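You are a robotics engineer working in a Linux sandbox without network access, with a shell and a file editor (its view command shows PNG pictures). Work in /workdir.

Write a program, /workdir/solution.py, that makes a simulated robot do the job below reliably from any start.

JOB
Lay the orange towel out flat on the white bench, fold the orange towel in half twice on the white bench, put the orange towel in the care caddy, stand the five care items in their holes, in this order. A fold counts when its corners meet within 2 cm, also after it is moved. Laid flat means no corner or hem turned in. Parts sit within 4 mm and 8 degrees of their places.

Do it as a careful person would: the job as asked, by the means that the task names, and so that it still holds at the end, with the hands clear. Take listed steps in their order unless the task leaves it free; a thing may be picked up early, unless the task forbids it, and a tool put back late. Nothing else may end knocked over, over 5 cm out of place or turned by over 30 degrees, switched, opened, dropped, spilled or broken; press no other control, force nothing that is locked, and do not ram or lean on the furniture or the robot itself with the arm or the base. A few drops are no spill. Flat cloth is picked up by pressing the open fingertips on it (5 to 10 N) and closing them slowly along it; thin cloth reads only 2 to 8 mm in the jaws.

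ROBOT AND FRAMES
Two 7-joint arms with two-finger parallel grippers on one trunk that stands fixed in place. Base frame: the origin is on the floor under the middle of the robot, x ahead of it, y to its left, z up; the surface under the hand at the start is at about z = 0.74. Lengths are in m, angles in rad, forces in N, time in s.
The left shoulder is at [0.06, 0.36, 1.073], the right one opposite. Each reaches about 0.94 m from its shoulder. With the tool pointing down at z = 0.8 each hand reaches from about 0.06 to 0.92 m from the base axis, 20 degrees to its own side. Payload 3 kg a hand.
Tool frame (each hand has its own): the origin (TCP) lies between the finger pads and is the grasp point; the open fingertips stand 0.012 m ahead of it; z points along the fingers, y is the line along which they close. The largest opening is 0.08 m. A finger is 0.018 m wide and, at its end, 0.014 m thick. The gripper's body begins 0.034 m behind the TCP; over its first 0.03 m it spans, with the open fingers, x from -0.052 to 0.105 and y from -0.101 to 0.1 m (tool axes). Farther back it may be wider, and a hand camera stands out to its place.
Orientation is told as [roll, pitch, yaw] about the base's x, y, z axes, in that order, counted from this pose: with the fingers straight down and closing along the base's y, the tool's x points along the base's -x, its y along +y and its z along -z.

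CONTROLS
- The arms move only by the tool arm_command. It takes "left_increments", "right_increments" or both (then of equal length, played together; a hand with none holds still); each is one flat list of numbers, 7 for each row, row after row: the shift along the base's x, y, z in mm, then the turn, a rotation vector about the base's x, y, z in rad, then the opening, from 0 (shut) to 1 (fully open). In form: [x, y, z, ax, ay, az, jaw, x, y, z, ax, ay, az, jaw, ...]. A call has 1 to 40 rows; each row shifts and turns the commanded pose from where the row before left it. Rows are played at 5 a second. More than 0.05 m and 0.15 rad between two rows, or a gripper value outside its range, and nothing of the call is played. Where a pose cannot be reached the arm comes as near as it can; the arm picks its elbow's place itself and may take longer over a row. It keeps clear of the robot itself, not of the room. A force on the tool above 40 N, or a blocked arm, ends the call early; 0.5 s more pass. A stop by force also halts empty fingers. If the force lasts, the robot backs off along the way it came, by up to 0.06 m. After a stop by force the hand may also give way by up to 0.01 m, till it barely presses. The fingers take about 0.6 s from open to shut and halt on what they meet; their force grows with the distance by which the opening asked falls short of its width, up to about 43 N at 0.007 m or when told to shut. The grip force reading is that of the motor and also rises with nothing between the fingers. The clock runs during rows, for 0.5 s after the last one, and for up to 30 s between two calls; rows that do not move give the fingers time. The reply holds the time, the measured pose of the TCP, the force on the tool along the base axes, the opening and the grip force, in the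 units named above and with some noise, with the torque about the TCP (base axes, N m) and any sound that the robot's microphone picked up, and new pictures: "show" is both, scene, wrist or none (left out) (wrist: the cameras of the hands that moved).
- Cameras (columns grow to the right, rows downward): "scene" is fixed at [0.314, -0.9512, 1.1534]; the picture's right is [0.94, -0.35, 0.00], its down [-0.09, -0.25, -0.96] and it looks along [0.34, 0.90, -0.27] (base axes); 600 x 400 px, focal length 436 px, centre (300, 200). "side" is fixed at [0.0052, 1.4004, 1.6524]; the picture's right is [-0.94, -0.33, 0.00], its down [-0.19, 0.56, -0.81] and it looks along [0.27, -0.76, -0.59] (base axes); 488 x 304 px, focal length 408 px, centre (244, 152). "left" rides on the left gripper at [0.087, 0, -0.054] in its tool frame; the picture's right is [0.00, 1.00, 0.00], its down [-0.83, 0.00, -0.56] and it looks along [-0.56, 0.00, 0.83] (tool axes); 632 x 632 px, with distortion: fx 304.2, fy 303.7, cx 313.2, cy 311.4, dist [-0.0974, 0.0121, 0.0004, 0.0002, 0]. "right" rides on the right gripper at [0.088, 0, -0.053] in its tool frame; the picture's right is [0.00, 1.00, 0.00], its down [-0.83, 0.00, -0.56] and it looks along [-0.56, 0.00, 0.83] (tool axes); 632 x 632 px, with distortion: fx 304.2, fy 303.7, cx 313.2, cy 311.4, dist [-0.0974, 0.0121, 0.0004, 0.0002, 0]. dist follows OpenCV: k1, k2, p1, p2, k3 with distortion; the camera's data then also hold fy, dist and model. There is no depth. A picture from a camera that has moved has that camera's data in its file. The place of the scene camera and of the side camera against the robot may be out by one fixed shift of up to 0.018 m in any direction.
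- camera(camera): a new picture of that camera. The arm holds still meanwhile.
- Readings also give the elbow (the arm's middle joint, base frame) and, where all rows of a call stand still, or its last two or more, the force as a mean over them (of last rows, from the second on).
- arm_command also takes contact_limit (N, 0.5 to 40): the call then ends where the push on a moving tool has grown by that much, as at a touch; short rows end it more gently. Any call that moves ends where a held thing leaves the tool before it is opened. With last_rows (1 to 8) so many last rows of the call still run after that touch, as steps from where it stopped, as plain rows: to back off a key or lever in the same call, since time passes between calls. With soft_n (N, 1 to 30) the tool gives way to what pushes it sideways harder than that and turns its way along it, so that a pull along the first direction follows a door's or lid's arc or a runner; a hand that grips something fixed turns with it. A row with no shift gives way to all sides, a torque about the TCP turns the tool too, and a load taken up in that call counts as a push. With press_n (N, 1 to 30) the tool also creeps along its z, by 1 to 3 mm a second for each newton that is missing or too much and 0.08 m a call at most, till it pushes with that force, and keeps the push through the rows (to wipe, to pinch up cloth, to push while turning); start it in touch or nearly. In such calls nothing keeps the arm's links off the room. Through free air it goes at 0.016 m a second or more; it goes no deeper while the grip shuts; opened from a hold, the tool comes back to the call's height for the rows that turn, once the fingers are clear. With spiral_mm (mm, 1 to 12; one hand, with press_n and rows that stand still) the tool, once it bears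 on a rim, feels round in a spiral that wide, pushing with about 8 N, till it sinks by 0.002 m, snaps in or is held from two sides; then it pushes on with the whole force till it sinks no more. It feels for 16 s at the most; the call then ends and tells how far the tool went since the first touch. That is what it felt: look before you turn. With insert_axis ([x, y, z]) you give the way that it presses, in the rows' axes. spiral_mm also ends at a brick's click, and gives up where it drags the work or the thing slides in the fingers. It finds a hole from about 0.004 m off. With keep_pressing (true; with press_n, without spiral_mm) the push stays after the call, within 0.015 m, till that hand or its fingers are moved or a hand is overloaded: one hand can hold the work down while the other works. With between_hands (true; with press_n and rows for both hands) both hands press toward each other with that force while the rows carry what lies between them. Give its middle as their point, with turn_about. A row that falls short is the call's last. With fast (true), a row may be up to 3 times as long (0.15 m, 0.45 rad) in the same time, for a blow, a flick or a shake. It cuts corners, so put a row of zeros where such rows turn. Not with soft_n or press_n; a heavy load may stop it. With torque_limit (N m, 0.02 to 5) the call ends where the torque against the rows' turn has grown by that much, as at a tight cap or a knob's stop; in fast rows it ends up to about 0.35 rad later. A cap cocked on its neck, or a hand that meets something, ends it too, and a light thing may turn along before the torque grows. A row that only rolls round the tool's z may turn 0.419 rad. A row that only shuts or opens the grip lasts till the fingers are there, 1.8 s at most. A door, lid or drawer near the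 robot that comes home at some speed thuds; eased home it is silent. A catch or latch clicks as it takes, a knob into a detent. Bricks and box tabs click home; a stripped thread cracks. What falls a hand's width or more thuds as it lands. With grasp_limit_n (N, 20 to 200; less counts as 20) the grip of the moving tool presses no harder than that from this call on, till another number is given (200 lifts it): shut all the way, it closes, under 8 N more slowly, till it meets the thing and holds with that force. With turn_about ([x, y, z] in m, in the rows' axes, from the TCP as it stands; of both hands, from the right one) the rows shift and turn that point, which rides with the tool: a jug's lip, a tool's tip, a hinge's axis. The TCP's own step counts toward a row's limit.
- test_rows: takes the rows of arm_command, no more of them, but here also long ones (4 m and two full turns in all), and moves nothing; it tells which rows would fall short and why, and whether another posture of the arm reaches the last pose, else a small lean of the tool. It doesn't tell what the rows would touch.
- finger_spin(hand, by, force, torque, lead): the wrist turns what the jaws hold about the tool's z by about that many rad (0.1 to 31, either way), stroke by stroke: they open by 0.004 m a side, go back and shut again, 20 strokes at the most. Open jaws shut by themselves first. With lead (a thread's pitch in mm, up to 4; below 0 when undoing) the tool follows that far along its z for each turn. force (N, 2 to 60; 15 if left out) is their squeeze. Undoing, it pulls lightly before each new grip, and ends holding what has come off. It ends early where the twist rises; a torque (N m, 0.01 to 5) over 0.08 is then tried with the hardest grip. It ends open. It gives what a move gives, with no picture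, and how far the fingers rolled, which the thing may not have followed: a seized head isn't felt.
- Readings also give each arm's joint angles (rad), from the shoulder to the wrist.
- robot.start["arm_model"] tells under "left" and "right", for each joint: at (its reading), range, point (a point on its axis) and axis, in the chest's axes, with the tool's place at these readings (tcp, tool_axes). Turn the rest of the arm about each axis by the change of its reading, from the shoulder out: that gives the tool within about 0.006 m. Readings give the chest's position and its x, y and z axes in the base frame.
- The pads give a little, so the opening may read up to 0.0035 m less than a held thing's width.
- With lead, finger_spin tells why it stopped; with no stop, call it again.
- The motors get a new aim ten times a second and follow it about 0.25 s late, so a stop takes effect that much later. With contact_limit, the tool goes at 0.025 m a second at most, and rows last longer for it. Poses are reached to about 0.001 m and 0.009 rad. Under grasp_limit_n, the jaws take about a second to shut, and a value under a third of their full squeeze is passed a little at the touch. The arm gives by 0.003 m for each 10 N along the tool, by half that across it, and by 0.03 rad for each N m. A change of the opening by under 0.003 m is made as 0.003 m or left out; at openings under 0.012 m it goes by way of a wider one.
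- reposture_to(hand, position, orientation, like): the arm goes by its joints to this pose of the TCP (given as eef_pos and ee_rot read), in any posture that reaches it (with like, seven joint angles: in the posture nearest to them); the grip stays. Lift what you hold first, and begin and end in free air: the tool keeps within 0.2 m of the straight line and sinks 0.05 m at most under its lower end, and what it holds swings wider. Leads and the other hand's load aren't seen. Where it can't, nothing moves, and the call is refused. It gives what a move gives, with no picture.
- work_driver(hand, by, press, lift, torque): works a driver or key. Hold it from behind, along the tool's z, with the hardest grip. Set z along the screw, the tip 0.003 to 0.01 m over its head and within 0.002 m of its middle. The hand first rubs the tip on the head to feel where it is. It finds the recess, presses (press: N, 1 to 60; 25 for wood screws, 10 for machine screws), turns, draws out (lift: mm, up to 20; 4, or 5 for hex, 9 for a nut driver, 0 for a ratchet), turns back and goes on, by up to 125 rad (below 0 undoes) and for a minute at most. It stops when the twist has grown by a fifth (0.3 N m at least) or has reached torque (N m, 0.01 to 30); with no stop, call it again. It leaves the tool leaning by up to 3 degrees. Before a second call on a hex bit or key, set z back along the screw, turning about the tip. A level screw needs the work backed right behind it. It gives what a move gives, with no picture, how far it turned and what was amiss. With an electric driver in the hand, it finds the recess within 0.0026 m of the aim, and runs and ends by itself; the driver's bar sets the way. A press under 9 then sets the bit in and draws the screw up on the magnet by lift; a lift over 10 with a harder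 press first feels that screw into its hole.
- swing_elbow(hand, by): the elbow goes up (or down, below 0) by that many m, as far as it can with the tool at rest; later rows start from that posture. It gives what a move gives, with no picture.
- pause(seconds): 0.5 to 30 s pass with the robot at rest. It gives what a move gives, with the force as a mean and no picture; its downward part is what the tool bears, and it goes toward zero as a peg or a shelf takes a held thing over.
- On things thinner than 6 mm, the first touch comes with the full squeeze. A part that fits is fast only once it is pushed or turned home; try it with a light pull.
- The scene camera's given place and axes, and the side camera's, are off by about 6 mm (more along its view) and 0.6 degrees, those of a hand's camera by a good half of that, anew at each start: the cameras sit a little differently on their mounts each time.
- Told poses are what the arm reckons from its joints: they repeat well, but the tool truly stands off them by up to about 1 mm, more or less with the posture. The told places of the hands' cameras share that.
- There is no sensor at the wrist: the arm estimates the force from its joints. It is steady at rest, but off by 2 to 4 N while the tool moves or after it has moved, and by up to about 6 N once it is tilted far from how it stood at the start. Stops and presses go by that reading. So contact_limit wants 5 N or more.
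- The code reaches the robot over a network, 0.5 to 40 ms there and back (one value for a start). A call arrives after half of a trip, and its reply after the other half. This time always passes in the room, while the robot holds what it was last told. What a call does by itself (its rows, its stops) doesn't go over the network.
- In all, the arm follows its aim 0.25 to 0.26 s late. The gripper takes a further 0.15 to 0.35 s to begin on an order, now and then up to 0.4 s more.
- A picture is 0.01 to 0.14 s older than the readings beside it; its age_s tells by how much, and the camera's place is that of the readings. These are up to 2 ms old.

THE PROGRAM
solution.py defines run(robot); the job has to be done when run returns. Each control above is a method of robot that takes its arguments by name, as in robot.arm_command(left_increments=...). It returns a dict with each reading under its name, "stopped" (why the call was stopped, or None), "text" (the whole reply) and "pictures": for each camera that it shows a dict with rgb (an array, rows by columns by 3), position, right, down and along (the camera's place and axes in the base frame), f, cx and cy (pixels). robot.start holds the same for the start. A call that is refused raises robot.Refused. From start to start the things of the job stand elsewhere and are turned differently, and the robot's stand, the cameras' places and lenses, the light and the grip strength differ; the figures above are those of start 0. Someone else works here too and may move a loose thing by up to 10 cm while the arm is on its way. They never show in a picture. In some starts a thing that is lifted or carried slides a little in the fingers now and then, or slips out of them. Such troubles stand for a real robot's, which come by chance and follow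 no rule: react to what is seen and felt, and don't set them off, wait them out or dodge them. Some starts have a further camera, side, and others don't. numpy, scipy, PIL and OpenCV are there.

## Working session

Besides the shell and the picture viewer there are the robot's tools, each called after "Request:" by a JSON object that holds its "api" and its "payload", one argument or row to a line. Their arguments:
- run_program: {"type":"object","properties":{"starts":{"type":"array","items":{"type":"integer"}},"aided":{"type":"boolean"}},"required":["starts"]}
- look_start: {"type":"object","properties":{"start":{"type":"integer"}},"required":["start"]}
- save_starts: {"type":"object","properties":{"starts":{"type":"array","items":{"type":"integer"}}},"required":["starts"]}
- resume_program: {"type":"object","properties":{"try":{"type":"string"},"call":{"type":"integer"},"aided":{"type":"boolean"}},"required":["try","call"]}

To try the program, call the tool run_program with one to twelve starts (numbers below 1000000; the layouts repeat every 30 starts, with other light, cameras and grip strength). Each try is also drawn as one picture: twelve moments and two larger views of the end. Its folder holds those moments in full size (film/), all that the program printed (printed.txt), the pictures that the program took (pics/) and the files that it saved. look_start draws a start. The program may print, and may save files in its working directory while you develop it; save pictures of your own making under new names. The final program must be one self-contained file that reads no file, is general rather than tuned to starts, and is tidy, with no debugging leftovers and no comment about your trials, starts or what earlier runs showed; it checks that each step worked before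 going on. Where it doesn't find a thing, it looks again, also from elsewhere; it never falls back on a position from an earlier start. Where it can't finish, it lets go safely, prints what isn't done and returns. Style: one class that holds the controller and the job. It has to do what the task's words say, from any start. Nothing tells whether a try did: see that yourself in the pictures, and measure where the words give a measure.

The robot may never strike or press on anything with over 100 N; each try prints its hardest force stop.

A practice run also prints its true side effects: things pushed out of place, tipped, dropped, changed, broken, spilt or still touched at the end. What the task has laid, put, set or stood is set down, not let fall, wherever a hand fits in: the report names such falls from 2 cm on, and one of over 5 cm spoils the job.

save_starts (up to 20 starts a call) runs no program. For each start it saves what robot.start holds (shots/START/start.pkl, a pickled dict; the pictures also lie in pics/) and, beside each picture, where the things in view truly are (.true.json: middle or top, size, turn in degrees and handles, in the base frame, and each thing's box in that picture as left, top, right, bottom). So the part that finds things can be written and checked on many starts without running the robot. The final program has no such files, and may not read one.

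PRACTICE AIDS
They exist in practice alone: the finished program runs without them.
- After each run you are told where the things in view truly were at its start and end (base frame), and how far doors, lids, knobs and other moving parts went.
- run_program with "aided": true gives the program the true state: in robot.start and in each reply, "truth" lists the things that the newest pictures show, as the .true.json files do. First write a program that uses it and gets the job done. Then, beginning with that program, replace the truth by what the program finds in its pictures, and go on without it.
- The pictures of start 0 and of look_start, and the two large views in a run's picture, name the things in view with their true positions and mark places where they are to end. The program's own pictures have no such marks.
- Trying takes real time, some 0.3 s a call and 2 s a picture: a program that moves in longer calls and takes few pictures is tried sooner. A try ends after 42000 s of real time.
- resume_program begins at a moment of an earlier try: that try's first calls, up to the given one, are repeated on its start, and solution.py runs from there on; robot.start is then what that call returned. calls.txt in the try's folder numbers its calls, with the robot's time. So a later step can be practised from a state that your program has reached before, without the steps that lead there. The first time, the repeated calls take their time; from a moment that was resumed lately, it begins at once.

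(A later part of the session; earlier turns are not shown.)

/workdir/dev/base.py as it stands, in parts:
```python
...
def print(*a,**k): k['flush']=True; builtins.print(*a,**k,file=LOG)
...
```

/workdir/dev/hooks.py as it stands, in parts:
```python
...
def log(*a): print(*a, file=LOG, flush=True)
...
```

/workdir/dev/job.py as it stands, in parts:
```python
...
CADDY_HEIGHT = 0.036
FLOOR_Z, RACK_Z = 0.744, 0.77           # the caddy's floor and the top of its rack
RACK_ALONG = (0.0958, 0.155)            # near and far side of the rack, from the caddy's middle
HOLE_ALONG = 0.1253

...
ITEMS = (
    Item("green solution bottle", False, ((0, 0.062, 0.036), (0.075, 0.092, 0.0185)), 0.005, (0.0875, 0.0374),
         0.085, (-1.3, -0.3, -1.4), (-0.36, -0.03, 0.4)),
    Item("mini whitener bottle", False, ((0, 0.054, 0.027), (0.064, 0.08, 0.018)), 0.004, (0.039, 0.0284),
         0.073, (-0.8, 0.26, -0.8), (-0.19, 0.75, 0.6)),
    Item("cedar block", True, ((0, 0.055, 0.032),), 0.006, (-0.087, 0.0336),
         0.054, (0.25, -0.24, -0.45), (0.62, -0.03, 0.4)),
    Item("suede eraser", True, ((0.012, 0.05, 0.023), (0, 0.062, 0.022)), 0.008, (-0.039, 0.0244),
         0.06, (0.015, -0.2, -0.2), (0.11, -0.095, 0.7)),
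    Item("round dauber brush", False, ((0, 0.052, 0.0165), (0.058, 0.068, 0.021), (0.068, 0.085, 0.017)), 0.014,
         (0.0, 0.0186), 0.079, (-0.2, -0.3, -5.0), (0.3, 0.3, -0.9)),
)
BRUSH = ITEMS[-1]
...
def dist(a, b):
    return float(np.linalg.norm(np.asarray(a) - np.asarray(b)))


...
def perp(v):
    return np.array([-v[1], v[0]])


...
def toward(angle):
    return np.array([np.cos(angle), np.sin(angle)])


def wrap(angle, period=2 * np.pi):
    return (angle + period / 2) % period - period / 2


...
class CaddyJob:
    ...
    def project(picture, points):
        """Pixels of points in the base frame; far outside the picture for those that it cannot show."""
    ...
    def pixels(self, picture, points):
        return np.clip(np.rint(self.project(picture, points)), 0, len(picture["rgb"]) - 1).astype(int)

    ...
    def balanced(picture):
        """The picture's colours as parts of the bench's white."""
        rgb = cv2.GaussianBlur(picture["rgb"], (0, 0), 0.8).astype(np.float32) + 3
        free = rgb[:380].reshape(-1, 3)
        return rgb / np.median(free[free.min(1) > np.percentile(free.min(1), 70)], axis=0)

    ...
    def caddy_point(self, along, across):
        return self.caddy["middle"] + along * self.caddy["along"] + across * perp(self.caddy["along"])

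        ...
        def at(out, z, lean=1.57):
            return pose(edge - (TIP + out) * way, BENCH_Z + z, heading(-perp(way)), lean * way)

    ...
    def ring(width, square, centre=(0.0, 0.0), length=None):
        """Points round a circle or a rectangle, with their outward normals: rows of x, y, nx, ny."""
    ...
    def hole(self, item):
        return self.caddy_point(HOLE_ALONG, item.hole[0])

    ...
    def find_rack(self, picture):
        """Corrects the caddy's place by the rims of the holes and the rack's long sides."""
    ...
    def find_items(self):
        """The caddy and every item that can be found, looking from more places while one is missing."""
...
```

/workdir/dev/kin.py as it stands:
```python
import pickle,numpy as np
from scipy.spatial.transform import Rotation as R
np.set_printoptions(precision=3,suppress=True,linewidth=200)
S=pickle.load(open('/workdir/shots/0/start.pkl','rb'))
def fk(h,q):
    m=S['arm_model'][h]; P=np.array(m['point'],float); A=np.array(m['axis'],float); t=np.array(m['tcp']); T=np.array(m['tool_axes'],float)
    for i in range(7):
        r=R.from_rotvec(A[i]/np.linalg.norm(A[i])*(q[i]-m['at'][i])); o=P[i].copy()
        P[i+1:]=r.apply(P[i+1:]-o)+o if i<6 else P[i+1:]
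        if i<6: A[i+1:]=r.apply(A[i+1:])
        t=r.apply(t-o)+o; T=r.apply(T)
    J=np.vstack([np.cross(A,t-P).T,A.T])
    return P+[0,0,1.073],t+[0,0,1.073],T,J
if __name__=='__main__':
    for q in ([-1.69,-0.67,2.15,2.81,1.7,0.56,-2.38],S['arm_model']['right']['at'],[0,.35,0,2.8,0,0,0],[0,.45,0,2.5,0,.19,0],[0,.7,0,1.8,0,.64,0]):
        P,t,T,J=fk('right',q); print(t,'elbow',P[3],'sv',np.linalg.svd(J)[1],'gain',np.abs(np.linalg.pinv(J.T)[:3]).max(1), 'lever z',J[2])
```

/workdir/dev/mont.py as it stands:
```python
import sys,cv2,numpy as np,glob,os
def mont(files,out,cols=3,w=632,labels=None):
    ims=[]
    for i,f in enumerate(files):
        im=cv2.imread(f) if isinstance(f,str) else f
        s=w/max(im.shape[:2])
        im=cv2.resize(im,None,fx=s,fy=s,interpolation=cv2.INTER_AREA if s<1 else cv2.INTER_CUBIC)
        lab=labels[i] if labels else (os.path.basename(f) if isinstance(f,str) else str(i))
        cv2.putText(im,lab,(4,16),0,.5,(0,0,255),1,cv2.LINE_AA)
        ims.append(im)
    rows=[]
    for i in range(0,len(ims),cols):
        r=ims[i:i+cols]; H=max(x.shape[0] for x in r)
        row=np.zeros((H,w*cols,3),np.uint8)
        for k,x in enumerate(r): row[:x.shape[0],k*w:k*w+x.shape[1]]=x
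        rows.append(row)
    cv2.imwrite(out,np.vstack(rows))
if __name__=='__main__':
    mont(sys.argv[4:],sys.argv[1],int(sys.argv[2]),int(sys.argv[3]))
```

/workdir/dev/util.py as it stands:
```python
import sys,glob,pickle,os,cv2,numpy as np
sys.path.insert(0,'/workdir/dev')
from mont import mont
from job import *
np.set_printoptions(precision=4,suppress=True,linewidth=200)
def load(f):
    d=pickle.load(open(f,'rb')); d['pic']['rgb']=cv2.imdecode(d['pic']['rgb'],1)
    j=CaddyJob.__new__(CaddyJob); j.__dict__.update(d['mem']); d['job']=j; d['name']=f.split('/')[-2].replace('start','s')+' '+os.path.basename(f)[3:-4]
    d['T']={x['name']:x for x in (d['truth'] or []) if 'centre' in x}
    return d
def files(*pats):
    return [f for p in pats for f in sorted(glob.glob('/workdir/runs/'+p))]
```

View /workdir/v/a.png

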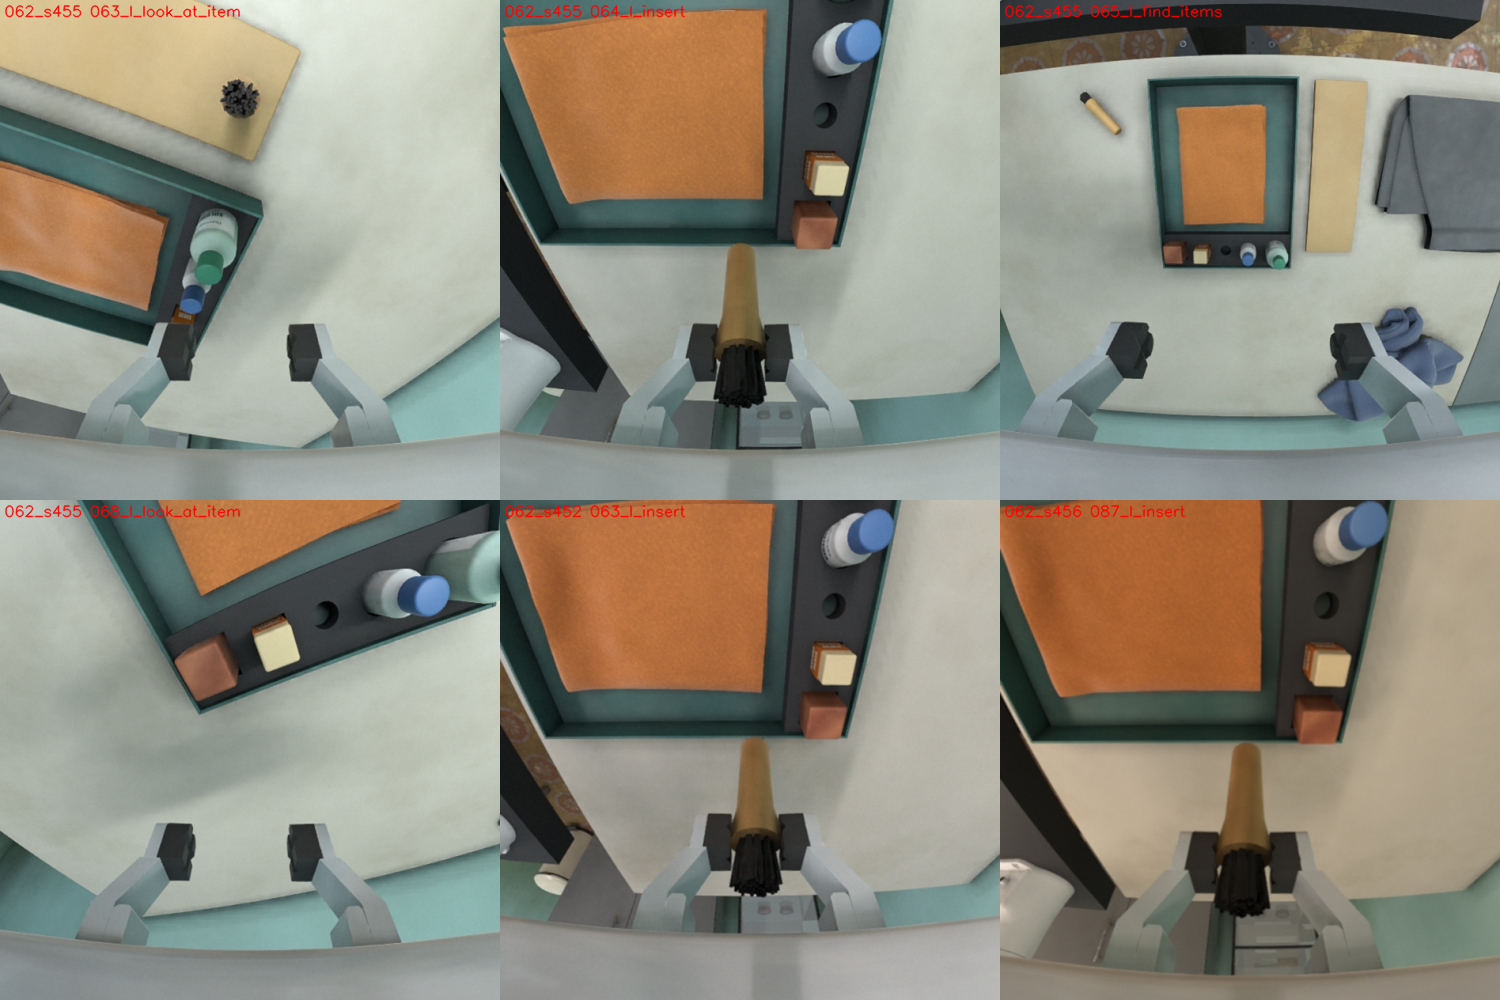

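```bash
cd /workdir/runs; cat > ../dev/t27.py <<'EOF'
import glob,re,sys
for pat in sys.argv[1:]:
  for f in sorted(glob.glob('/workdir/runs/%s*/log.txt'%pat)):
    out=[]; ins=False
    for l in open(f):
        if l.startswith('> stand '): out.append(l.split()[2][:2]+':')
        elif not out: continue
        elif l.startswith('> insert'): ins=True; out[-1]+=l.split()[2][0].upper()
        elif l.startswith('< insert'): ins=False; out[-1]+='+' if 'True' in l else '-'
        elif l.startswith('< close_on False'): out[-1]+='miss'
        elif l.startswith('> set_upright'): out[-1]+='UP'
        elif l.startswith('> set_down'): out[-1]+='down'
        elif 'left the' in l or 'leaves' in l or 'slipped' in l: out[-1]+='(slip)'
        elif ins and l.startswith('      #'):
            if 'spiral' in l: out[-1]+='s'
            elif 'press_n' in l: out[-1]+='p'
            elif 'contact_limit' in l: out[-1]+='t'
        elif ins and 'since the first touch' in l: out[-1]+=str([round(1000*float(v)) for v in re.search(r'touch: \[(.*?)\]',l).group(1).split(',')]).replace(' ','')
    print(f.split('/')[-2].replace('_start','/'),*out)
EOF
python3 ../dev/t27.py 032 062; grep -h TEXT 032*/log.txt 062*/log.txt | sed 's/[0-9.-]\+/N/g' | cut -c12-130 | sort | uniq -c | sort -rn | head -20
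```

```text
032/100 gr:Lt+ mi:Lt+ ce:Ltps[0,-1,-23]+ su:Ltps[-1,-2,-24]+ ro:Lt+
032/113 gr:(slip)miss gr:Lt+ mi:(slip)miss mi:Rt+ ce:Ltps[0,-2,-23]+ su:Ltps[0,0,-24]+ ro:Lt+
032/140 gr:Ltp+ mi:Lt+ ce:Lt+ su:Ltps[-1,-3,-24]+ ro:(slip)miss ro:Ltps[-1,-4,-2]tps[2,-5,-5]-down ro:miss ro:miss ro:UPmissmiss ro:UPmissmiss
032/173 gr:Lt+ mi:Rt+ ce:Ltps[-1,-1,-23]+ su:L(slip)- su:Lt+ ro:Lt+
032/214 gr:Lt+ mi:Rt+ ce:Ltps[1,-4,-24]+ su:Ltps[2,-3,-24]+ ro:L(slip)- ro:miss ro:UPmissmiss ro:UPmissmiss ro:UPmissmiss ro:UPmissmiss
032/232 gr:Lt+ mi:Lt+ ce:Lt+ su:Lt+ ro:Lt+
032/262 gr:Lt+ mi:Lt+ ce:Ltps[-1,-2,-23]+ su:Lt+ ro:Lt+
032/305 gr:Lt+ mi:Rt+ ce:Ltps[-1,1,-24]+ su:Lt+ ro:Lt+
062/450 gr:(slip)miss gr:(slip)miss gr:Lt+ mi:Rt+ ce:Ltps[-5,8,0]+ su:Lt+ ro:Lt+
062/451 gr:Lt+ mi:Rt+ ce:Ltps[-6,4,-1]tps[-6,0,-3]-down ce:Ltps[0,-1,-24]+ su:Lt+ ro:Lt+
062/452 gr:Lt+ mi:Lt+ ce:Ltps[0,-1,-24]+ su:Lt+ ro:Lt+
062/453 gr:Ltps[0,0,-1]tps[-6,-1,-3]+ mi:Rt+ ce:Ltps[0,0,-23]+ su:Lt+ ro:Lt+
062/454 gr:Lt+ mi:Rt+ ce:Lt+ su:Ltps[0,2,-24]+ ro:Lt+
062/455 gr:Lt+ mi:Rt+ ce:Ltps[-3,-1,-23]+ su:Lt+ ro:Ltps[1,-4,-2]tps[2,-5,-3]-down ro:miss ro:miss ro:miss ro:miss ro:miss
062/456 gr:Lt+ mi:UPdown mi:miss mi:Lt+ ce:Ltps[2,-3,-6]tps[2,-1,-6]-down ce:L(slip)- ce:UPdown ce:Lt+ su:Lt+ ro:Lt+
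062/458 gr:Ltp+ mi:Lt+ ce:Ltps[0,-1,-23]+ su:Ltps[1,0,-24]tps[1,-2,-24]-down su:Ltps[-2,-1,-23]+ ro:Lt+
062/463 gr:Lt+ mi:Lt+ ce:Ltps[1,-2,-23]+ su:Lt+ ro:Lt+
062/468 gr:Lt+ mi: mi: mi:Rtps[-3,-4,-23]+ ce:Ltps[-2,-1,-23]+ su:Lt+ ro:Lt+
062/470 gr:Lt+ mi:Lt+ ce:Lt+ su:Ltps[2,0,-1]tps[3,0,-2]-down su:Ltp+ ro:Lt+
062/472 gr:Lt+ mi:Lt+ ce:Ltps[-1,-3,-24]+ su:Lt+ ro:Lt+
     94 ["stopped in row N (left hand): the force on the tool changed by as much as was asked; the commanded pose now lies on t
     23 ['the left tool went since the first touch: [N, N, N]', 'stopped in row N (left hand): it sank and bears again, or is h
     13 ['stopped in row N (right hand): the held thing left the tool; the commanded pose is now the measured one']
     12 ['the left tool went since the first touch: [N, N, N]']
     10 ['stopped in row N (left hand): the held thing left the tool; the commanded pose is now the measured one']
      9 ['right hand out of reach, approached as far as the arm can: row N (row N: the arm would meet the other arm; short by N
      9 ["stopped in row N (right hand): the force on the tool changed by as much as was asked; the commanded pose now lies on 
      7 ['right hand out of reach, approached as far as the arm can: row N (row N: the arm is stretched; short by N m and N rad
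      2 ['heard: thud', 'stopped in row N (left hand): the held thing left the tool; the commanded pose is now the measured one
      1 ['the right tool went since the first touch: [N, N, N]', 'stopped in row N (right hand): it sank and bears again, or is
      1 ['stopped in row N (right hand): the force on the tool passed its limit at N N (the readings are from after the stop); 
      1 ['stopped in row N (left hand): the force on the tool passed its limit at N N (the readings are from after the stop); t
      1 ['heard: thud']
```

```bash
cd /workdir/dev; cat p[0-9]_*.py > job.py; cat > t28.py <<'EOF'
from util import *
rows = {}
first = True
for f in files(*[a + '*/my_*_insert.pkl' for a in sys.argv[1:]]):
    d = load(f); j = d['job']; at = d['poses'][d['hand']]
    held = [i for i in ITEMS if i.name in d['T'] and dist(d['T'][i.name]['centre'][:2], at[:2]) < 0.02 and d['T'][i.name]['centre'][2] > 0.85]
    if not held: continue
    item = held[0]; t = d['T'][item.name]
    cad = [x for x in d['truth'] if x['name'] == 'care caddy']
    if first: print(t, cad); first = False
    j.find_rack(d['pic'])
    c = [x for x in cad if 'centre' in x]
    e = np.full(2, np.nan)
    if c:
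        a = np.radians(wrap(c[0]['turn_deg'] + 90, 180)) if 'turn_deg' in c[0] else 0
        e = 1000 * (j.hole(item) - (np.array(c[0]['centre'][:2]) + HOLE_ALONG * toward(a) + item.hole[0] * perp(toward(a))))
    off = 1000 * (np.array(t['centre'][:2]) - at[:2]); dz = 1000 * (at[2] - t['foot_top_z'][0] - (item.parts[-1][1] - item.grip))
    rows.setdefault(item.name, []).append('%s%s off(%+.1f %+.1f) dz%+.0f hole(%+.1f %+.1f)' % (d['name'][5:8], d['hand'][0], *off, dz, *e))
for k, v in rows.items(): print(k); print('\n'.join('  | '.join(v[i:i + 3]) for i in range(0, len(v), 3)))
EOF
python3 t28.py 062
```

```text
{'name': 'green solution bottle', 'centre': [0.507, 0.078, 0.895], 'size': [0.036, 0.036, 0.092], 'yaw': -135.0, 'tilt': 0, 'foot_top_z': [0.849, 0.942]} [{'name': 'care caddy', 'top': [0.415, 0.154, 0.744], 'size': [0.226, 0.246], 'yaw': 90.0}, {'name': 'care caddy', 'centre': [0.445, 0.154, 0.758], 'size': [0.236, 0.316, 0.036], 'yaw': -90.0, 'tilt': 0, 'foot_top_z': [0.74, 0.776]}]
green solution bottle
450l off(+0.5 -0.8) dz+1 hole(-1.5 +0.0)  | 451l off(-0.1 +0.4) dz+1 hole(-0.6 -0.3)  | 452l off(+1.5 +0.2) dz+0 hole(-2.0 -0.2)
453l off(-0.7 +0.3) dz+8 hole(-2.2 -1.2)  | 454l off(-0.4 +1.0) dz+0 hole(+0.2 -1.0)  | 455l off(+0.0 +1.5) dz-0 hole(+1.2 -0.3)
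456l off(-0.4 +1.7) dz+1 hole(+0.8 -2.2)  | 458l off(+0.0 -1.2) dz-1 hole(-1.2 +0.7)  | 463l off(+0.0 -0.3) dz+0 hole(-0.9 +0.3)
468l off(-0.8 +0.9) dz-0 hole(-0.3 -0.8)  | 470l off(+0.3 -0.4) dz-1 hole(-1.8 -0.8)  | 472l off(-1.7 -0.9) dz-0 hole(-0.2 -1.0)
mini whitener bottle
450r off(-0.7 +0.1) dz+3 hole(-1.7 -0.0)  | 451r off(+0.2 +0.3) dz-1 hole(-1.0 -0.8)  | 452l off(+1.0 +1.5) dz+0 hole(-2.3 -0.2)
453r off(-0.8 -0.2) dz+2 hole(-0.9 -0.0)  | 454r off(+0.0 +1.1) dz+0 hole(+0.5 -2.0)  | 455r off(+0.0 -0.1) dz-0 hole(-0.3 +1.5)
456l off(-0.8 +0.2) dz+4 hole(+0.3 -1.7)  | 458l off(+0.5 -0.7) dz+0 hole(-1.2 +0.2)  | 463l off(+0.1 +0.5) dz+0 hole(-0.6 +0.0)
468r off(+1.7 +3.2) dz-1 hole(-1.6 -1.0)  | 470l off(+0.2 +0.3) dz-0 hole(-1.9 -1.0)  | 472l off(-0.8 +0.2) dz-0 hole(-0.1 -0.5)
cedar block
450l off(+0.5 -0.8) dz-5 hole(-1.5 +0.3)  | 451l off(+0.1 +0.5) dz-1 hole(+0.3 -0.0)  | 451l off(-0.2 -1.0) dz+9 hole(-0.8 -1.0)
452l off(-0.2 +0.7) dz-0 hole(-2.5 -0.2)  | 453l off(-0.6 +0.2) dz-2 hole(-1.4 -0.5)  | 454l off(-0.3 -1.1) dz-5 hole(-0.9 -0.7)
455l off(-0.7 +1.4) dz+0 hole(+1.0 -1.2)  | 456l off(-0.6 +1.2) dz-2 hole(+0.1 -1.7)  | 456l off(-0.7 +0.0) dz+9 hole(+1.2 -1.0)
458l off(+0.3 -1.5) dz-1 hole(-2.1 +0.8)  | 463l off(-0.2 -0.1) dz+1 hole(-1.5 +0.3)  | 468l off(-0.6 +1.7) dz+0 hole(-0.2 -0.7)
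470l off(-0.2 -1.2) dz-3 hole(-1.7 -0.5)  | 472l off(-0.1 +2.1) dz-2 hole(-0.7 +0.0)
suede eraser
450l off(-0.1 -1.0) dz+0 hole(-0.2 +5.5)  | 451l off(+0.0 -1.2) dz+1 hole(-0.5 -1.3)  | 452l off(-0.3 -0.8) dz+0 hole(-2.1 -0.2)
453l off(+0.5 -0.5) dz+1 hole(-1.8 -0.2)  | 454l off(-0.4 -1.0) dz+0 hole(-0.1 -1.0)  | 455l off(-0.4 +0.8) dz+1 hole(+0.6 -2.0)
456l off(-0.2 +1.2) dz+1 hole(+0.1 -0.2)  | 458l off(+0.0 -0.7) dz+12 hole(-2.3 +0.5)  | 458l off(-0.6 -0.3) dz+1 hole(-1.2 +0.5)
463l off(+0.0 -1.2) dz+0 hole(-1.5 +0.0)  | 468l off(-0.1 +1.3) dz-1 hole(+0.5 -1.2)  | 470l off(-0.4 -0.9) dz+13 hole(-1.6 -1.5)
470l off(+0.4 +0.6) dz+1 hole(-2.3 -1.2)  | 472l off(-0.4 -1.7) dz+0 hole(-0.4 -0.5)
round dauber brush
450l off(+0.3 -0.1) dz+0 hole(-1.7 +5.3)  | 451l off(-1.0 +0.8) dz-0 hole(+0.3 -1.5)  | 452l off(-0.3 +0.3) dz-2 hole(-2.8 -0.7)
453l off(+0.2 +1.0) dz-2 hole(-2.0 -0.5)  | 454l off(+0.1 +2.1) dz-2 hole(-0.3 -1.0)  | 455l off(-1.1 +2.4) dz-1 hole(+0.8 -0.7)
456l off(+0.2 +2.3) dz-0 hole(-0.2 -1.0)  | 458l off(+0.2 +0.2) dz-3 hole(-2.2 +0.3)  | 463l off(-0.2 -0.1) dz+1 hole(-1.1 +0.3)
468l off(+0.1 +1.4) dz-0 hole(+0.2 -1.5)  | 470l off(+0.9 +1.3) dz-0 hole(-2.0 -1.5)  | 472l off(-0.5 -0.2) dz+3 hole(-0.1 -1.2)
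```

```bash
cd /workdir/runs; for s in 450 451 456; do awk '/^> stand cedar/{n++} n==1{print} /^< insert/{if(n==1) exit}' 062_start$s/log.txt | grep "^      #\|close_on" | tail -n +4 | sed 's/ Q .*//; s/  */ /g' | cut -c1-150; echo; done
```

```text
 #349 t=666.7 l[ 0.366 0.35 0.792 0.002 0.003 -0.021] F[0.1, 0.9, 0.1] w0.0559 g0 {'contact_limit': 8}
 #350 t=668.0 l[ 0.365 0.35 0.792 0.002 0.003 -0.014] F[0.8, 0.8, 0.0] w0.0321 g24 
 #351 t=669.1 l[ 0.365 0.35 0.827 -0.003 0.004 -0.014] F[-0.1, 1.1, -0.9] w0.0321 g25 
< close_on True t=669 #351 real=1558
 #352 t=672.4 l[ 0.507 0.079 0.9 0.002 0.001 -1.573] F[-1.3, 1.2, -0.6] w0.0321 g25 
 #354 t=674.5 l[ 0.569 0.067 0.827 -0.007 -0.003 -1.571] F[1.2, 0.5, 0.7] w0.0321 g25 
 #355 t=676.0 l[ 0.57 0.067 0.811 -0.007 -0.003 -1.571] F[1.0, 1.9, 1.6] w0.0321 g25 {'contact_limit': 6}
 #356 t=678.5 l[ 0.569 0.067 0.806 -0.005 -0.005 -1.571] F[0.5, -1.9, 1.8] w0.0321 g25 {'press_n': 8}
 #357 t=691.6 l[ 0.564 0.075 0.787 0. -0.002 -1.527] F[-4.5, -5.9, 9.0] w0.0321 g24 {'press_n': 8, 'spiral_mm': 4}
 #358 t=693.4 l[ 0.563 0.075 0.787 -0.002 -0.002 -1.527] F[-3.2, -0.1, 1.2] w0.0454 g0 
 #359 t=695.1 l[ 0.564 0.079 0.882 0. -0.002 -1.525] F[0.9, 0.3, -0.3] w0.0459 g0 

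 #367 t=756.8 l[0.366 0.249 0.795 0. 0. 0.017] F[0.4, 0.6, -1.4] w0.0560 g0 {'contact_limit': 8}
 #368 t=758.1 l[0.367 0.249 0.795 0. 0. 0.017] F[0.6, 0.6, -1.6] w0.0322 g31 
 #369 t=759.2 l[0.367 0.249 0.831 0. 0. 0.017] F[0.2, 0.4, -2.3] w0.0322 g31 
< close_on True t=759 #369 real=1665
 #370 t=762.5 l[ 0.51 -0.022 0.9 -0.003 0.002 -1.559] F[0.1, 0.9, -1.7] w0.0321 g31 
 #372 t=764.6 l[ 0.57 -0.033 0.827 -0.002 -0.005 -1.566] F[1.0, 0.3, -1.4] w0.0321 g31 
 #373 t=766.0 l[ 0.571 -0.032 0.816 -0.002 -0.005 -1.566] F[0.3, 0.0, -0.7] w0.0321 g31 {'contact_limit': 6}
 #374 t=768.5 l[ 0.571 -0.033 0.815 0. 0. -1.564] F[-0.1, -0.1, 6.7] w0.0321 g31 {'press_n': 8}
 #375 t=785.3 l[ 0.565 -0.029 0.814 0.014 -0.01 -1.56 ] F[5.5, -4.4, 6.7] w0.0321 g31 {'press_n': 8, 'spiral_mm': 4}
 #376 t=786.4 l[ 0.562 -0.027 0.838 -0. 0.002 -1.56 ] F[0.0, -0.5, -2.6] w0.0321 g32 
 #377 t=788.3 l[ 0.57 -0.033 0.828 -0. 0.002 -1.56 ] F[0.1, 0.1, -1.1] w0.0321 g31 
 #378 t=789.8 l[ 0.571 -0.034 0.816 0.002 -0.003 -1.567] F[-0.1, 0.7, 0.1] w0.0321 g31 {'contact_limit': 6}
 #379 t=792.3 l[ 0.571 -0.034 0.816 0.007 -0.007 -1.567] F[-2.2, 2.0, 8.6] w0.0321 g31 {'press_n': 8}
 #380 t=809.4 l[ 0.565 -0.035 0.813 0.003 0.01 -1.569] F[1.3, -1.3, 4.0] w0.0321 g30 {'press_n': 8, 'spiral_mm': 7}
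 #381 t=810.5 l[ 0.565 -0.034 0.84 -0. 0.019 -1.56 ] F[0.0, -0.1, -2.9] w0.0321 g31 

 #276 t=518.9 l[ 0.368 0.348 0.796 0. 0.002 -0.019] F[-0.3, 0.0, 2.1] w0.0560 g0 {'contact_limit': 8}
 #277 t=520.7 l[ 0.367 0.348 0.795 0. 0.002 -0.018] F[-1.2, -0.1, 2.6] w0.0320 g20 
 #278 t=521.8 l[ 0.367 0.348 0.83 -0.002 0. -0.018] F[-0.4, -0.9, 0.0] w0.0320 g19 
< close_on True t=522 #278 real=1086
 #279 t=525.1 l[ 0.511 0.077 0.899 0.005 -0.002 -1.566] F[0.2, -0.9, 0.8] w0.0320 g20 
 #281 t=527.2 l[ 0.57 0.066 0.828 -0.001 -0. -1.562] F[0.7, -0.4, 0.7] w0.0320 g20 
 #282 t=528.6 l[ 0.57 0.066 0.815 -0.001 -0. -1.562] F[-0.1, -0.6, 2.0] w0.0320 g20 {'contact_limit': 6}
 #283 t=531.1 l[ 0.571 0.065 0.815 0. 0.004 -1.571] F[-1.2, -0.1, 7.8] w0.0320 g20 {'press_n': 8}
 #284 t=547.8 l[ 0.573 0.062 0.808 -0.005 0.007 -1.565] F[-7.0, 0.4, 8.3] w0.0320 g20 {'press_n': 8, 'spiral_mm': 4}
 #285 t=548.9 l[ 0.576 0.062 0.836 -0.003 -0.002 -1.574] F[0.0, -1.1, -0.2] w0.0320 g21 
 #286 t=550.8 l[ 0.57 0.065 0.829 -0. 0.007 -1.566] F[0.5, -1.2, 1.0] w0.0320 g20 
 #287 t=552.3 l[ 0.571 0.066 0.815 -0.002 0.005 -1.566] F[-0.2, 0.7, 1.4] w0.0320 g20 {'contact_limit': 6}
 #288 t=554.8 l[ 0.571 0.065 0.814 -0.004 0.005 -1.566] F[-0.9, 1.2, 7.6] w0.0320 g20 {'press_n': 8}
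 #289 t=557.9 l[ 0.573 0.064 0.809 0.015 0.005 -1.56 ] F[1.1, 0.1, 1.1] w0.0320 g20 {'press_n': 8, 'spiral_mm': 7}
 #290 t=559.0 l[ 0.572 0.064 0.839 0.016 0.005 -1.559] F[-0.4, -0.3, 0.4] w0.0320 g20 
```

```bash
cd /workdir/dev; cat > t29.py <<'EOF'
from util import *
R = {i.name: [] for i in ITEMS}; E = {i.name: [] for i in ITEMS}
for run in sorted(glob.glob('/workdir/runs/0[36]2_*')):
    fs = sorted(glob.glob(run + '/my_*find_items.pkl'))
    if not fs: continue
    d = load(fs[-1]); c = [x for x in d['truth'] if x['name'] == 'care caddy' and 'centre' in x]
    if not c: continue
    a = np.radians(wrap(c[0]['yaw'] + 90, 180))
    if abs(a) > 0.001: continue
    for i in ITEMS:
        if i.name in d['T']:
            o = np.array(d['T'][i.name]['centre'][:2]) - c[0]['centre'][:2]; o = 1000 * np.array([o[0] - HOLE_ALONG, o[1] - i.hole[0]])
            if abs(o).max() < 5: R[i.name].append(o)
for k, v in R.items(): print(k, len(v), np.mean(v, 0).round(2), np.std(v, 0).round(2), np.min(v, 0).round(1), np.max(v, 0).round(1))
EOF
python3 t29.py; ls /workdir/shots | head -3; python3 -c "
import json
for x in json.load(open('/workdir/shots/0/pics/000_left.true.json')) if 0 else []: pass
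"; ls /workdir/shots/0 /workdir/shots/0/pics 2>/dev/null | head
```

```text
0
1
10
/workdir/shots/0:
pics
start.pkl

/workdir/shots/0/pics:
000_left.json
000_left.png
000_left.true.json
000_right.json
000_right.png
numpy/_core/fromnumeric.py:3860: RuntimeWarning: Mean of empty slice.
  return _methods._mean(a, axis=axis, dtype=dtype,
numpy/_core/_methods.py:144: RuntimeWarning: invalid value encountered in scalar divide
  ret = ret.dtype.type(ret / rcount)
numpy/_core/_methods.py:222: RuntimeWarning: Degrees of freedom <= 0 for slice
  ret = _var(a, axis=axis, dtype=dtype, out=out, ddof=ddof,
numpy/_core/_methods.py:180: RuntimeWarning: invalid value encountered in divide
  arrmean = um.true_divide(arrmean, div, out=arrmean,
numpy/_core/_methods.py:214: RuntimeWarning: invalid value encountered in scalar divide
  ret = ret.dtype.type(ret / rcount)
Traceback (most recent call last):
  File "/workdir/dev/t29.py", line 14, in <module>
    for k, v in R.items(): print(k, len(v), np.mean(v, 0).round(2), np.std(v, 0).round(2), np.min(v, 0).round(1), np.max(v, 0).round(1))
                                                                                           ~~~~~~^^^^^^
ValueError: zero-size array to reduction operation minimum which has no identity
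```

```bash
cd /workdir/dev; cat > t29.py <<'EOF'
from util import *
R = {i.name: [] for i in ITEMS}
for run in sorted(glob.glob('/workdir/runs/0[36]2_*')):
    fs = sorted(glob.glob(run + '/my_*_insert.pkl')); gs = sorted(glob.glob(run + '/my_*find_items.pkl'))
    if not fs: continue
    c = [x for x in load(fs[-1])['truth'] if x['name'] == 'care caddy']
    d = load(gs[-1])
    if not c or abs(wrap(c[-1]['yaw'] + 90, 180)) > 0.01: continue
    m = np.array(c[-1]['centre'][:2]) if 'centre' in c[-1] else np.array(c[-1]['top'][:2]) + [0.03, 0]
    for i in ITEMS:
        if i.name in d['T']:
            o = np.array(d['T'][i.name]['centre'][:2]) - m; o = 1000 * np.array([o[0] - HOLE_ALONG, o[1] - i.hole[0]])
            if abs(o).max() < 5: R[i.name].append(o)
for k, v in R.items():
    if v: print(k, len(v), np.mean(v, 0).round(2), np.std(v, 0).round(2), np.min(v, 0).round(1), np.max(v, 0).round(1))
EOF
python3 t29.py
```

```text
green solution bottle 19 [-0.46  0.03] [0.81 0.75] [-1.3 -0.5] [0.7 1.5]
mini whitener bottle 19 [-0.62 -0.11] [0.8  0.72] [-1.3 -1. ] [0.7 1. ]
cedar block 19 [-0.41 -2.26] [1.07 0.85] [-2.3 -4. ] [ 1.7 -1. ]
suede eraser 19 [-0.77 -1.21] [0.94 0.95] [-2.3 -2. ] [0.7 1. ]
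round dauber brush 16 [-0.55 -0.81] [0.75 0.63] [-1.3 -2. ] [0.7 0. ]
```

```bash
cd /workdir/dev; cat > t30.py <<'EOF'
from util import *
views = []
for run in sorted(glob.glob('/workdir/runs/0[36]2_*')):
    fs = sorted(glob.glob(run + '/my_*_insert.pkl'))
    if not fs: continue
    d = load(fs[0]); j = d['job']; j.find_rack(d['pic'])
    s, t = np.meshgrid(np.arange(-0.04, 0.04, 0.0002) + HOLE_ALONG, np.arange(-0.125, 0.125, 0.0002), indexing='ij')
    P = j.caddy['middle'] + s[..., None] * j.caddy['along'] + t[..., None] * perp(j.caddy['along'])
    px = j.project(d['pic'], np.dstack([P, np.full(s.shape, RACK_Z)])).astype(np.float32)
    views.append(cv2.remap(d['pic']['rgb'], px[..., 0], px[..., 1], cv2.INTER_LINEAR).astype(float))
m = np.mean(views, 0); m = np.clip(m * 2.2, 0, 255).astype(np.uint8); o = m.copy()
for i in ITEMS:
    for p in j.ring(i.hole[1], i.square, (0.0, i.hole[0])):
        cv2.circle(o, (int(round((p[1] + 0.125) / 0.0002)), int(round((p[0] + 0.04) / 0.0002))), 1, (255, 0, 0), -1)
cv2.imwrite('/workdir/v/a.png', np.vstack([m, o])[:, :, ::-1]); print(len(views))
EOF
python3 t30.py
```

```text
20
```

View /workdir/v/a.png

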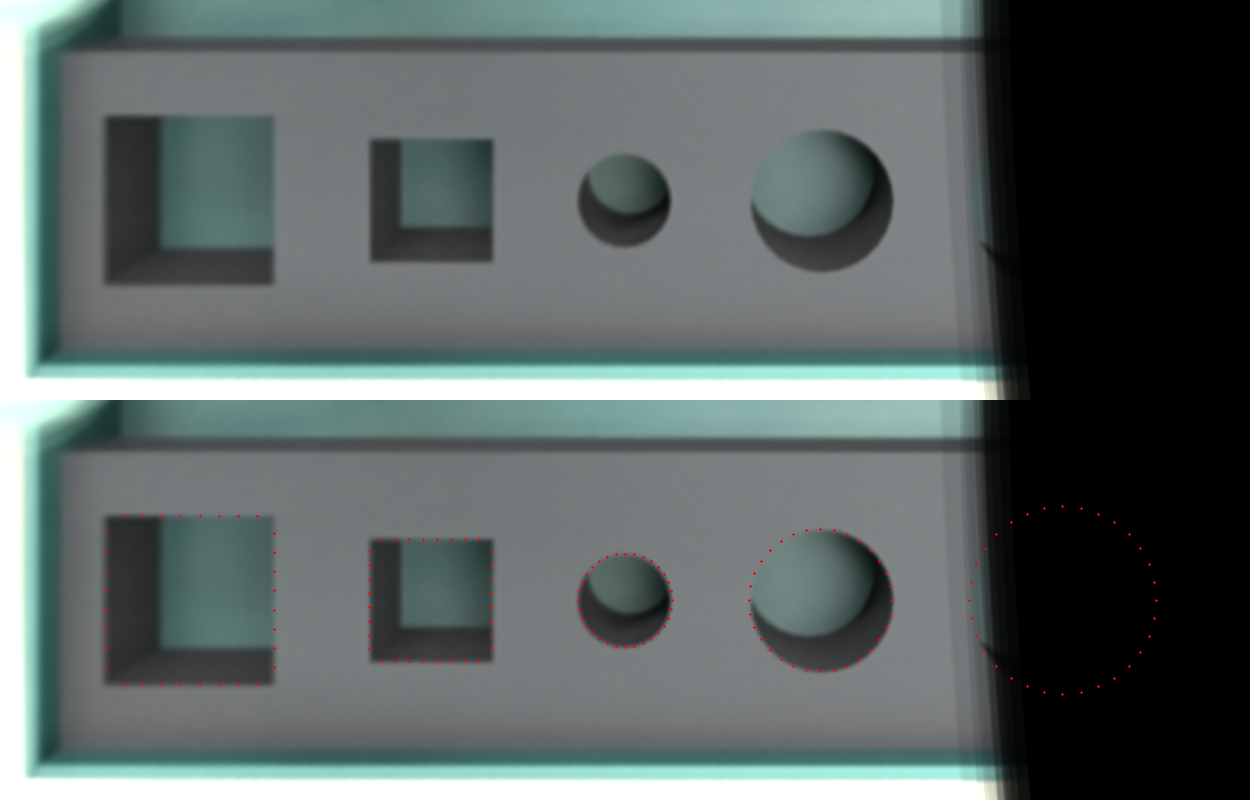

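```bash
cd /workdir/dev; python3 - <<'EOF'
s = open('p0_head.py').read()
for a, b in (("0.744, 0.77  ", "0.744, 0.767 "), ("(0.0958, 0.155) ", "(0.095, 0.155)  "), ("HOLE_ALONG = 0.1253", "HOLE_ALONG = 0.125"),
             ("(0.0875, 0.0374)", "(0.0877, 0.038)"), ("(0.039, 0.0284)", "(0.0391, 0.0289)"), ("(-0.087, 0.0336)", "(-0.0891, 0.0341)"),
             ("(-0.039, 0.0244)", "(-0.0403, 0.0248)"), ("(0.0, 0.0186)", "(-0.0007, 0.0189)")):
    assert a in s, a
    s = s.replace(a, b)
open('p0_head.py', 'w').write(s)
EOF
cat p[0-9]_*.py > job.py; cat > t31.py <<'EOF'
from util import *
A = {}
def add(k, v): A.setdefault(k, []).append(v)
for run in sorted(glob.glob('/workdir/runs/0[36]2_*')):
    fs = sorted(glob.glob(run + '/my_*find_items.pkl'))
    for f in fs[:3] + fs[-3:]:
        d = load(f); j = d['job']; p = d['pic']; t = d['T'].get(BRUSH.name)
        tone = np.log(j.balanced(p)); col = np.dstack([tone[..., 0] - tone[..., 1], tone[..., 2] - tone[..., 1], tone.max(2)])
        at = lambda P: np.median(col[tuple(j.pixels(p, np.array(P)).T[::-1])], axis=0)
        add('rack', at([[*j.caddy_point(s, y), RACK_Z] for s in (0.102, 0.148) for y in (-0.06, -0.02, 0.02, 0.06)]))
        add('towel', at([[*j.caddy_point(-0.02, 0), 0.75]]))
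        if 'stock board' in d['T']: add('board', at([[*np.add(d['T']['stock board']['centre'][:2], [dx, 0.02]), 0.748] for dx in (-0.1, 0, 0.1)]))
        if t and t['tilt'] < 5:
            z = t['foot_top_z'][0]; add('bristle', at([[t['centre'][0] + dx, t['centre'][1] + dy, z + 0.08] for dx in (-.003, 0, .003) for dy in (-.003, 0, .003)]))
            if dist(p['position'][:2], t['centre'][:2]) > 0.1: add('handle', at([[*t['centre'][:2], z + h] for h in (0.025, 0.03, 0.035, 0.04)]))
        elif t: add('lying', at([t['centre']]))
        for k, n in (('eraser', 'suede eraser'), ('cedar', 'cedar block')):
            if n in d['T']: add(k + ' side', at([[*d['T'][n]['centre'][:2], d['T'][n]['foot_top_z'][0] + 0.028]]))
for k, v in A.items(): print(k, len(v), *np.percentile(v, [0, 5, 50, 95, 100], axis=0).T.round(2))
EOF
python3 t31.py
```

```text
rack 120 [-0.06 -0.05 -0.03 -0.    0.01] [0.06 0.07 0.08 0.1  0.11] [-1.31 -1.24 -1.04 -0.92 -0.71]
towel 120 [-0.33 -0.32  0.44  0.47  0.49] [-0.52 -0.51 -0.45  0.03  0.04] [-0.44 -0.42 -0.03  0.09  0.11]
board 120 [0.08 0.12 0.14 0.16 0.17] [-0.27 -0.27 -0.25 -0.23 -0.15] [-0.27 -0.24 -0.01  0.09  0.13]
bristle 114 [-0.02 -0.01  0.02  0.04  0.06] [0.   0.01 0.04 0.06 0.08] [-1.7  -1.63 -1.49 -1.36 -1.29]
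handle 113 [0.17 0.19 0.24 0.27 0.29] [-0.49 -0.47 -0.39 -0.31 -0.19] [-0.95 -0.81 -0.48 -0.33 -0.26]
eraser side 120 [0.04 0.05 0.08 0.55 0.59] [-1.05 -0.84 -0.2  -0.15 -0.13] [-0.96 -0.87 -0.09  0.27  0.3 ]
cedar side 120 [0.29 0.32 0.39 0.54 0.57] [-0.41 -0.34 -0.16 -0.09 -0.07] [-1.19 -1.07 -0.13  0.02  0.09]
lying 6 [0.01 0.01 0.18 0.19 0.2 ] [-0.31 -0.31 -0.3  -0.   -0.  ] [-0.26 -0.18  0.13  0.18  0.19]
```

```bash
cd /workdir/dev; cat t18.py | head -20; grep -h "passed its limit" ../runs/0[3-6]*/log.txt | grep -o "limit at [0-9]* N" | awk '{print $3}' | sort -n | tr '\n' ' '; grep -B6 "passed its limit" ../runs/062_start470/log.txt | cut -c1-220
```

```text
import glob,re,sys,numpy as np
from kin import fk
np.set_printoptions(precision=2,suppress=True,linewidth=200)
rows=[]
for d in sorted(sum([glob.glob('/workdir/runs/%s*'%r) for r in sys.argv[1:]],[])):
    try: L=open(d+'/log.txt').read().split('\n')
    except: continue
    for i,l in enumerate(L):
        m=re.match(r'\s+#(\d+) t=',l)
        if not m: continue
        hs=re.findall(r' ([lr])\[([^\]]*)\] F\[([^\]]*)\] w([\d.-]+)',l); Q=re.findall(r'\[([^\]]*)\]',l.split(' Q ')[-1])
        nxt=L[i+1] if 'TEXT' in L[i+1] else ''
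        for (h,p,F,w),q in zip(hs,Q):
            p=np.array(p.split(),float); q=np.array(q.split(),float); H='left' if h=='l' else 'right'
            if 'left the tool' in nxt and H+' hand' in nxt and p[2]>0.79: print('LOST',d.split('/')[-1],m.group(1),h,p,'fast' in l)
            if p[2]<0.758 and np.linalg.norm(p[3:5])<.05 and len(q)==7 and 'press_n' not in l:
                J=fk(H,q)[3]; G=np.linalg.pinv(J.T)[:3]
                f=re.search(r'\(%s hand\).*limit at (\d+)'%H,nxt)
                rows.append((np.hypot(p[0]-.06,abs(p[1]-(.36 if h=='l' else -.36))),np.linalg.svd(J)[1][-1],np.linalg.norm(G,2),q[3],q[5],q[4],int(f.group(1)) if f else 0))
R=np.array(rows); print(len(R))
40 40 40 41 42 44 46 46 47 48 48 48 49 49 50 50 50 50 51 52 53 53 54 54 54 54 55 55 55 56 57 57 58 58 60 60 61 61 62 62 62 62 65 66 66 68 70 71 72 72 109       #86 t=194.2 r[ 0.423 -0.52   0.841  0.006  0.006  1.847] F[-0.3, -1.5, 1.2] w0.0361 g0  Q [-0.06  0.07 -0.34  2.74  0.09  0.34 -2.33]
   PIC 18 #87 left take ([[0.421, -0.53, 0.741], [0.682, -0.523, 0.745], [0.668, -0.15, 0.741], [0.482, -0.209, 0.741]], 0.86)
   PIC 19 #88 right take ([[0.421, -0.53, 0.741], [0.682, -0.523, 0.745], [0.668, -0.15, 0.741], [0.482, -0.209, 0.741]], 0.86)
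      #89 t=196.1 l[ 0.423 -0.232  0.763  0.002  0.002 -1.737] F[-1.7, -0.4, -3.7] w0.0357 g0 r[ 0.412 -0.504  0.764  0.002 -0.007  1.845] F[-1.1, -0.8, 1.9] w0.0361 g0  Q [ 1.21  0.9  -0.22  1.56  0.26  0.72 -0.86] [-0.
      #90 t=198.2 l[ 0.423 -0.232  0.754  0.004 -0.001 -1.737] F[-0.2, -2.9, 1.3] w0.0357 g0 r[ 0.413 -0.505  0.754  0.002 -0.007  1.845] F[-1.1, -0.4, 4.1] w0.0361 g0  Q [ 1.2   0.92 -0.21  1.55  0.26  0.7  -0.86] [-0.2
      #91 t=200.0 l[ 0.423 -0.232  0.754  0.004  0.001 -1.737] F[-1.7, -1.6, -1.2] w0.0357 g0 r[ 0.412 -0.504  0.754 -0.    -0.007  1.845] F[0.0, -1.0, 1.1] w0.0361 g0  Q [ 1.2   0.92 -0.21  1.55  0.26  0.7  -0.86] [-0.2
      TEXT ['stopped in row 4 (right hand): the force on the tool passed its limit at 55 N (the readings are from after the stop); the commanded pose is now the measured one']
```

```bash
cd /workdir/dev; python3 t18.py 04 05 06 | grep -v LOST | head -50; grep -B1 "limit at 109" ../runs/0*/log.txt | cut -c1-330
```

```text
2704
r [('0.200', 7, 71), ('0.290', 4, 68), ('0.310', 4, 129), ('0.330', 3, 110), ('0.345', 1, 112), ('0.360', 1, 154), ('0.375', 1, 195), ('0.390', 0, 146), ('0.420', 0, 417), ('0.500', 0, 1302)]
sv [('0.000', 0, 0), ('0.010', 0, 0), ('0.020', 0, 10), ('0.030', 0, 26), ('0.040', 2, 71), ('0.050', 3, 74), ('0.060', 3, 141), ('0.080', 8, 178), ('0.100', 5, 341), ('0.150', 0, 1863)]
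q4 [('0.000', 0, 1592), ('2.500', 0, 123), ('2.600', 0, 219), ('2.700', 1, 264), ('2.750', 2, 158), ('2.800', 12, 225), ('2.850', 2, 81), ('2.900', 4, 42)]
[[ 0.37  0.12  7.02  2.75  0.04  0.33 41.  ]
 [ 0.32  0.13  6.49  2.91 -0.08  0.2  50.  ]
 [ 0.3   0.09  9.69  2.94 -0.11  0.5  60.  ]
 [ 0.28  0.09 10.55  2.84  0.52  1.7  68.  ]
 [ 0.28  0.1  10.3   2.83  0.53  1.7  53.  ]
 [ 0.28  0.07 12.99  2.82  0.27  1.65 58.  ]
 [ 0.28  0.09 11.41  2.82  0.37  1.69 50.  ]
 [ 0.28  0.1  10.26  2.83  0.53  1.7  57.  ]
 [ 0.28  0.1  10.08  2.82  0.53  1.71 53.  ]
 [ 0.28  0.1  10.14  2.82  0.54  1.69 62.  ]
 [ 0.32  0.1   7.98  2.9  -0.06  0.34 55.  ]
 [ 0.33  0.07 12.21  2.82 -0.    0.62 51.  ]
 [ 0.33  0.06 15.5   2.82  0.    0.78 58.  ]
 [ 0.32  0.05 19.18  2.83 -0.02  0.93 46.  ]
 [ 0.31  0.06 15.46  2.88 -0.06  0.76 50.  ]
 [ 0.3   0.05 19.74  2.86 -0.05  0.92 61.  ]
 [ 0.34  0.06 15.79  2.76  0.08  0.96 70.  ]
 [ 0.3   0.07 12.71  2.91 -0.09  0.61 48.  ]
 [ 0.34  0.11  7.47  2.83 -0.01 -0.32 49.  ]
 [ 0.35  0.1   8.78  2.8   0.01 -0.43 66.  ]
 [ 0.38  0.12  7.1   2.71  0.06  0.34 55.  ]]
../runs/046_start430/log.txt-      #322 t=647.1 r[ 0.554 -0.282  0.826  0.341  1.242  1.297] F[-3.8, 3.6, 1.2] w0.0799 g0  Q [-0.24  0.53  0.04  2.3   1.54  1.26 -2.81]
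../runs/046_start430/log.txt:      TEXT ['stopped in row 12 (right hand): the force on the tool passed its limit at 109 N (the readings are from after the stop); the commanded pose is now the measured one']
```

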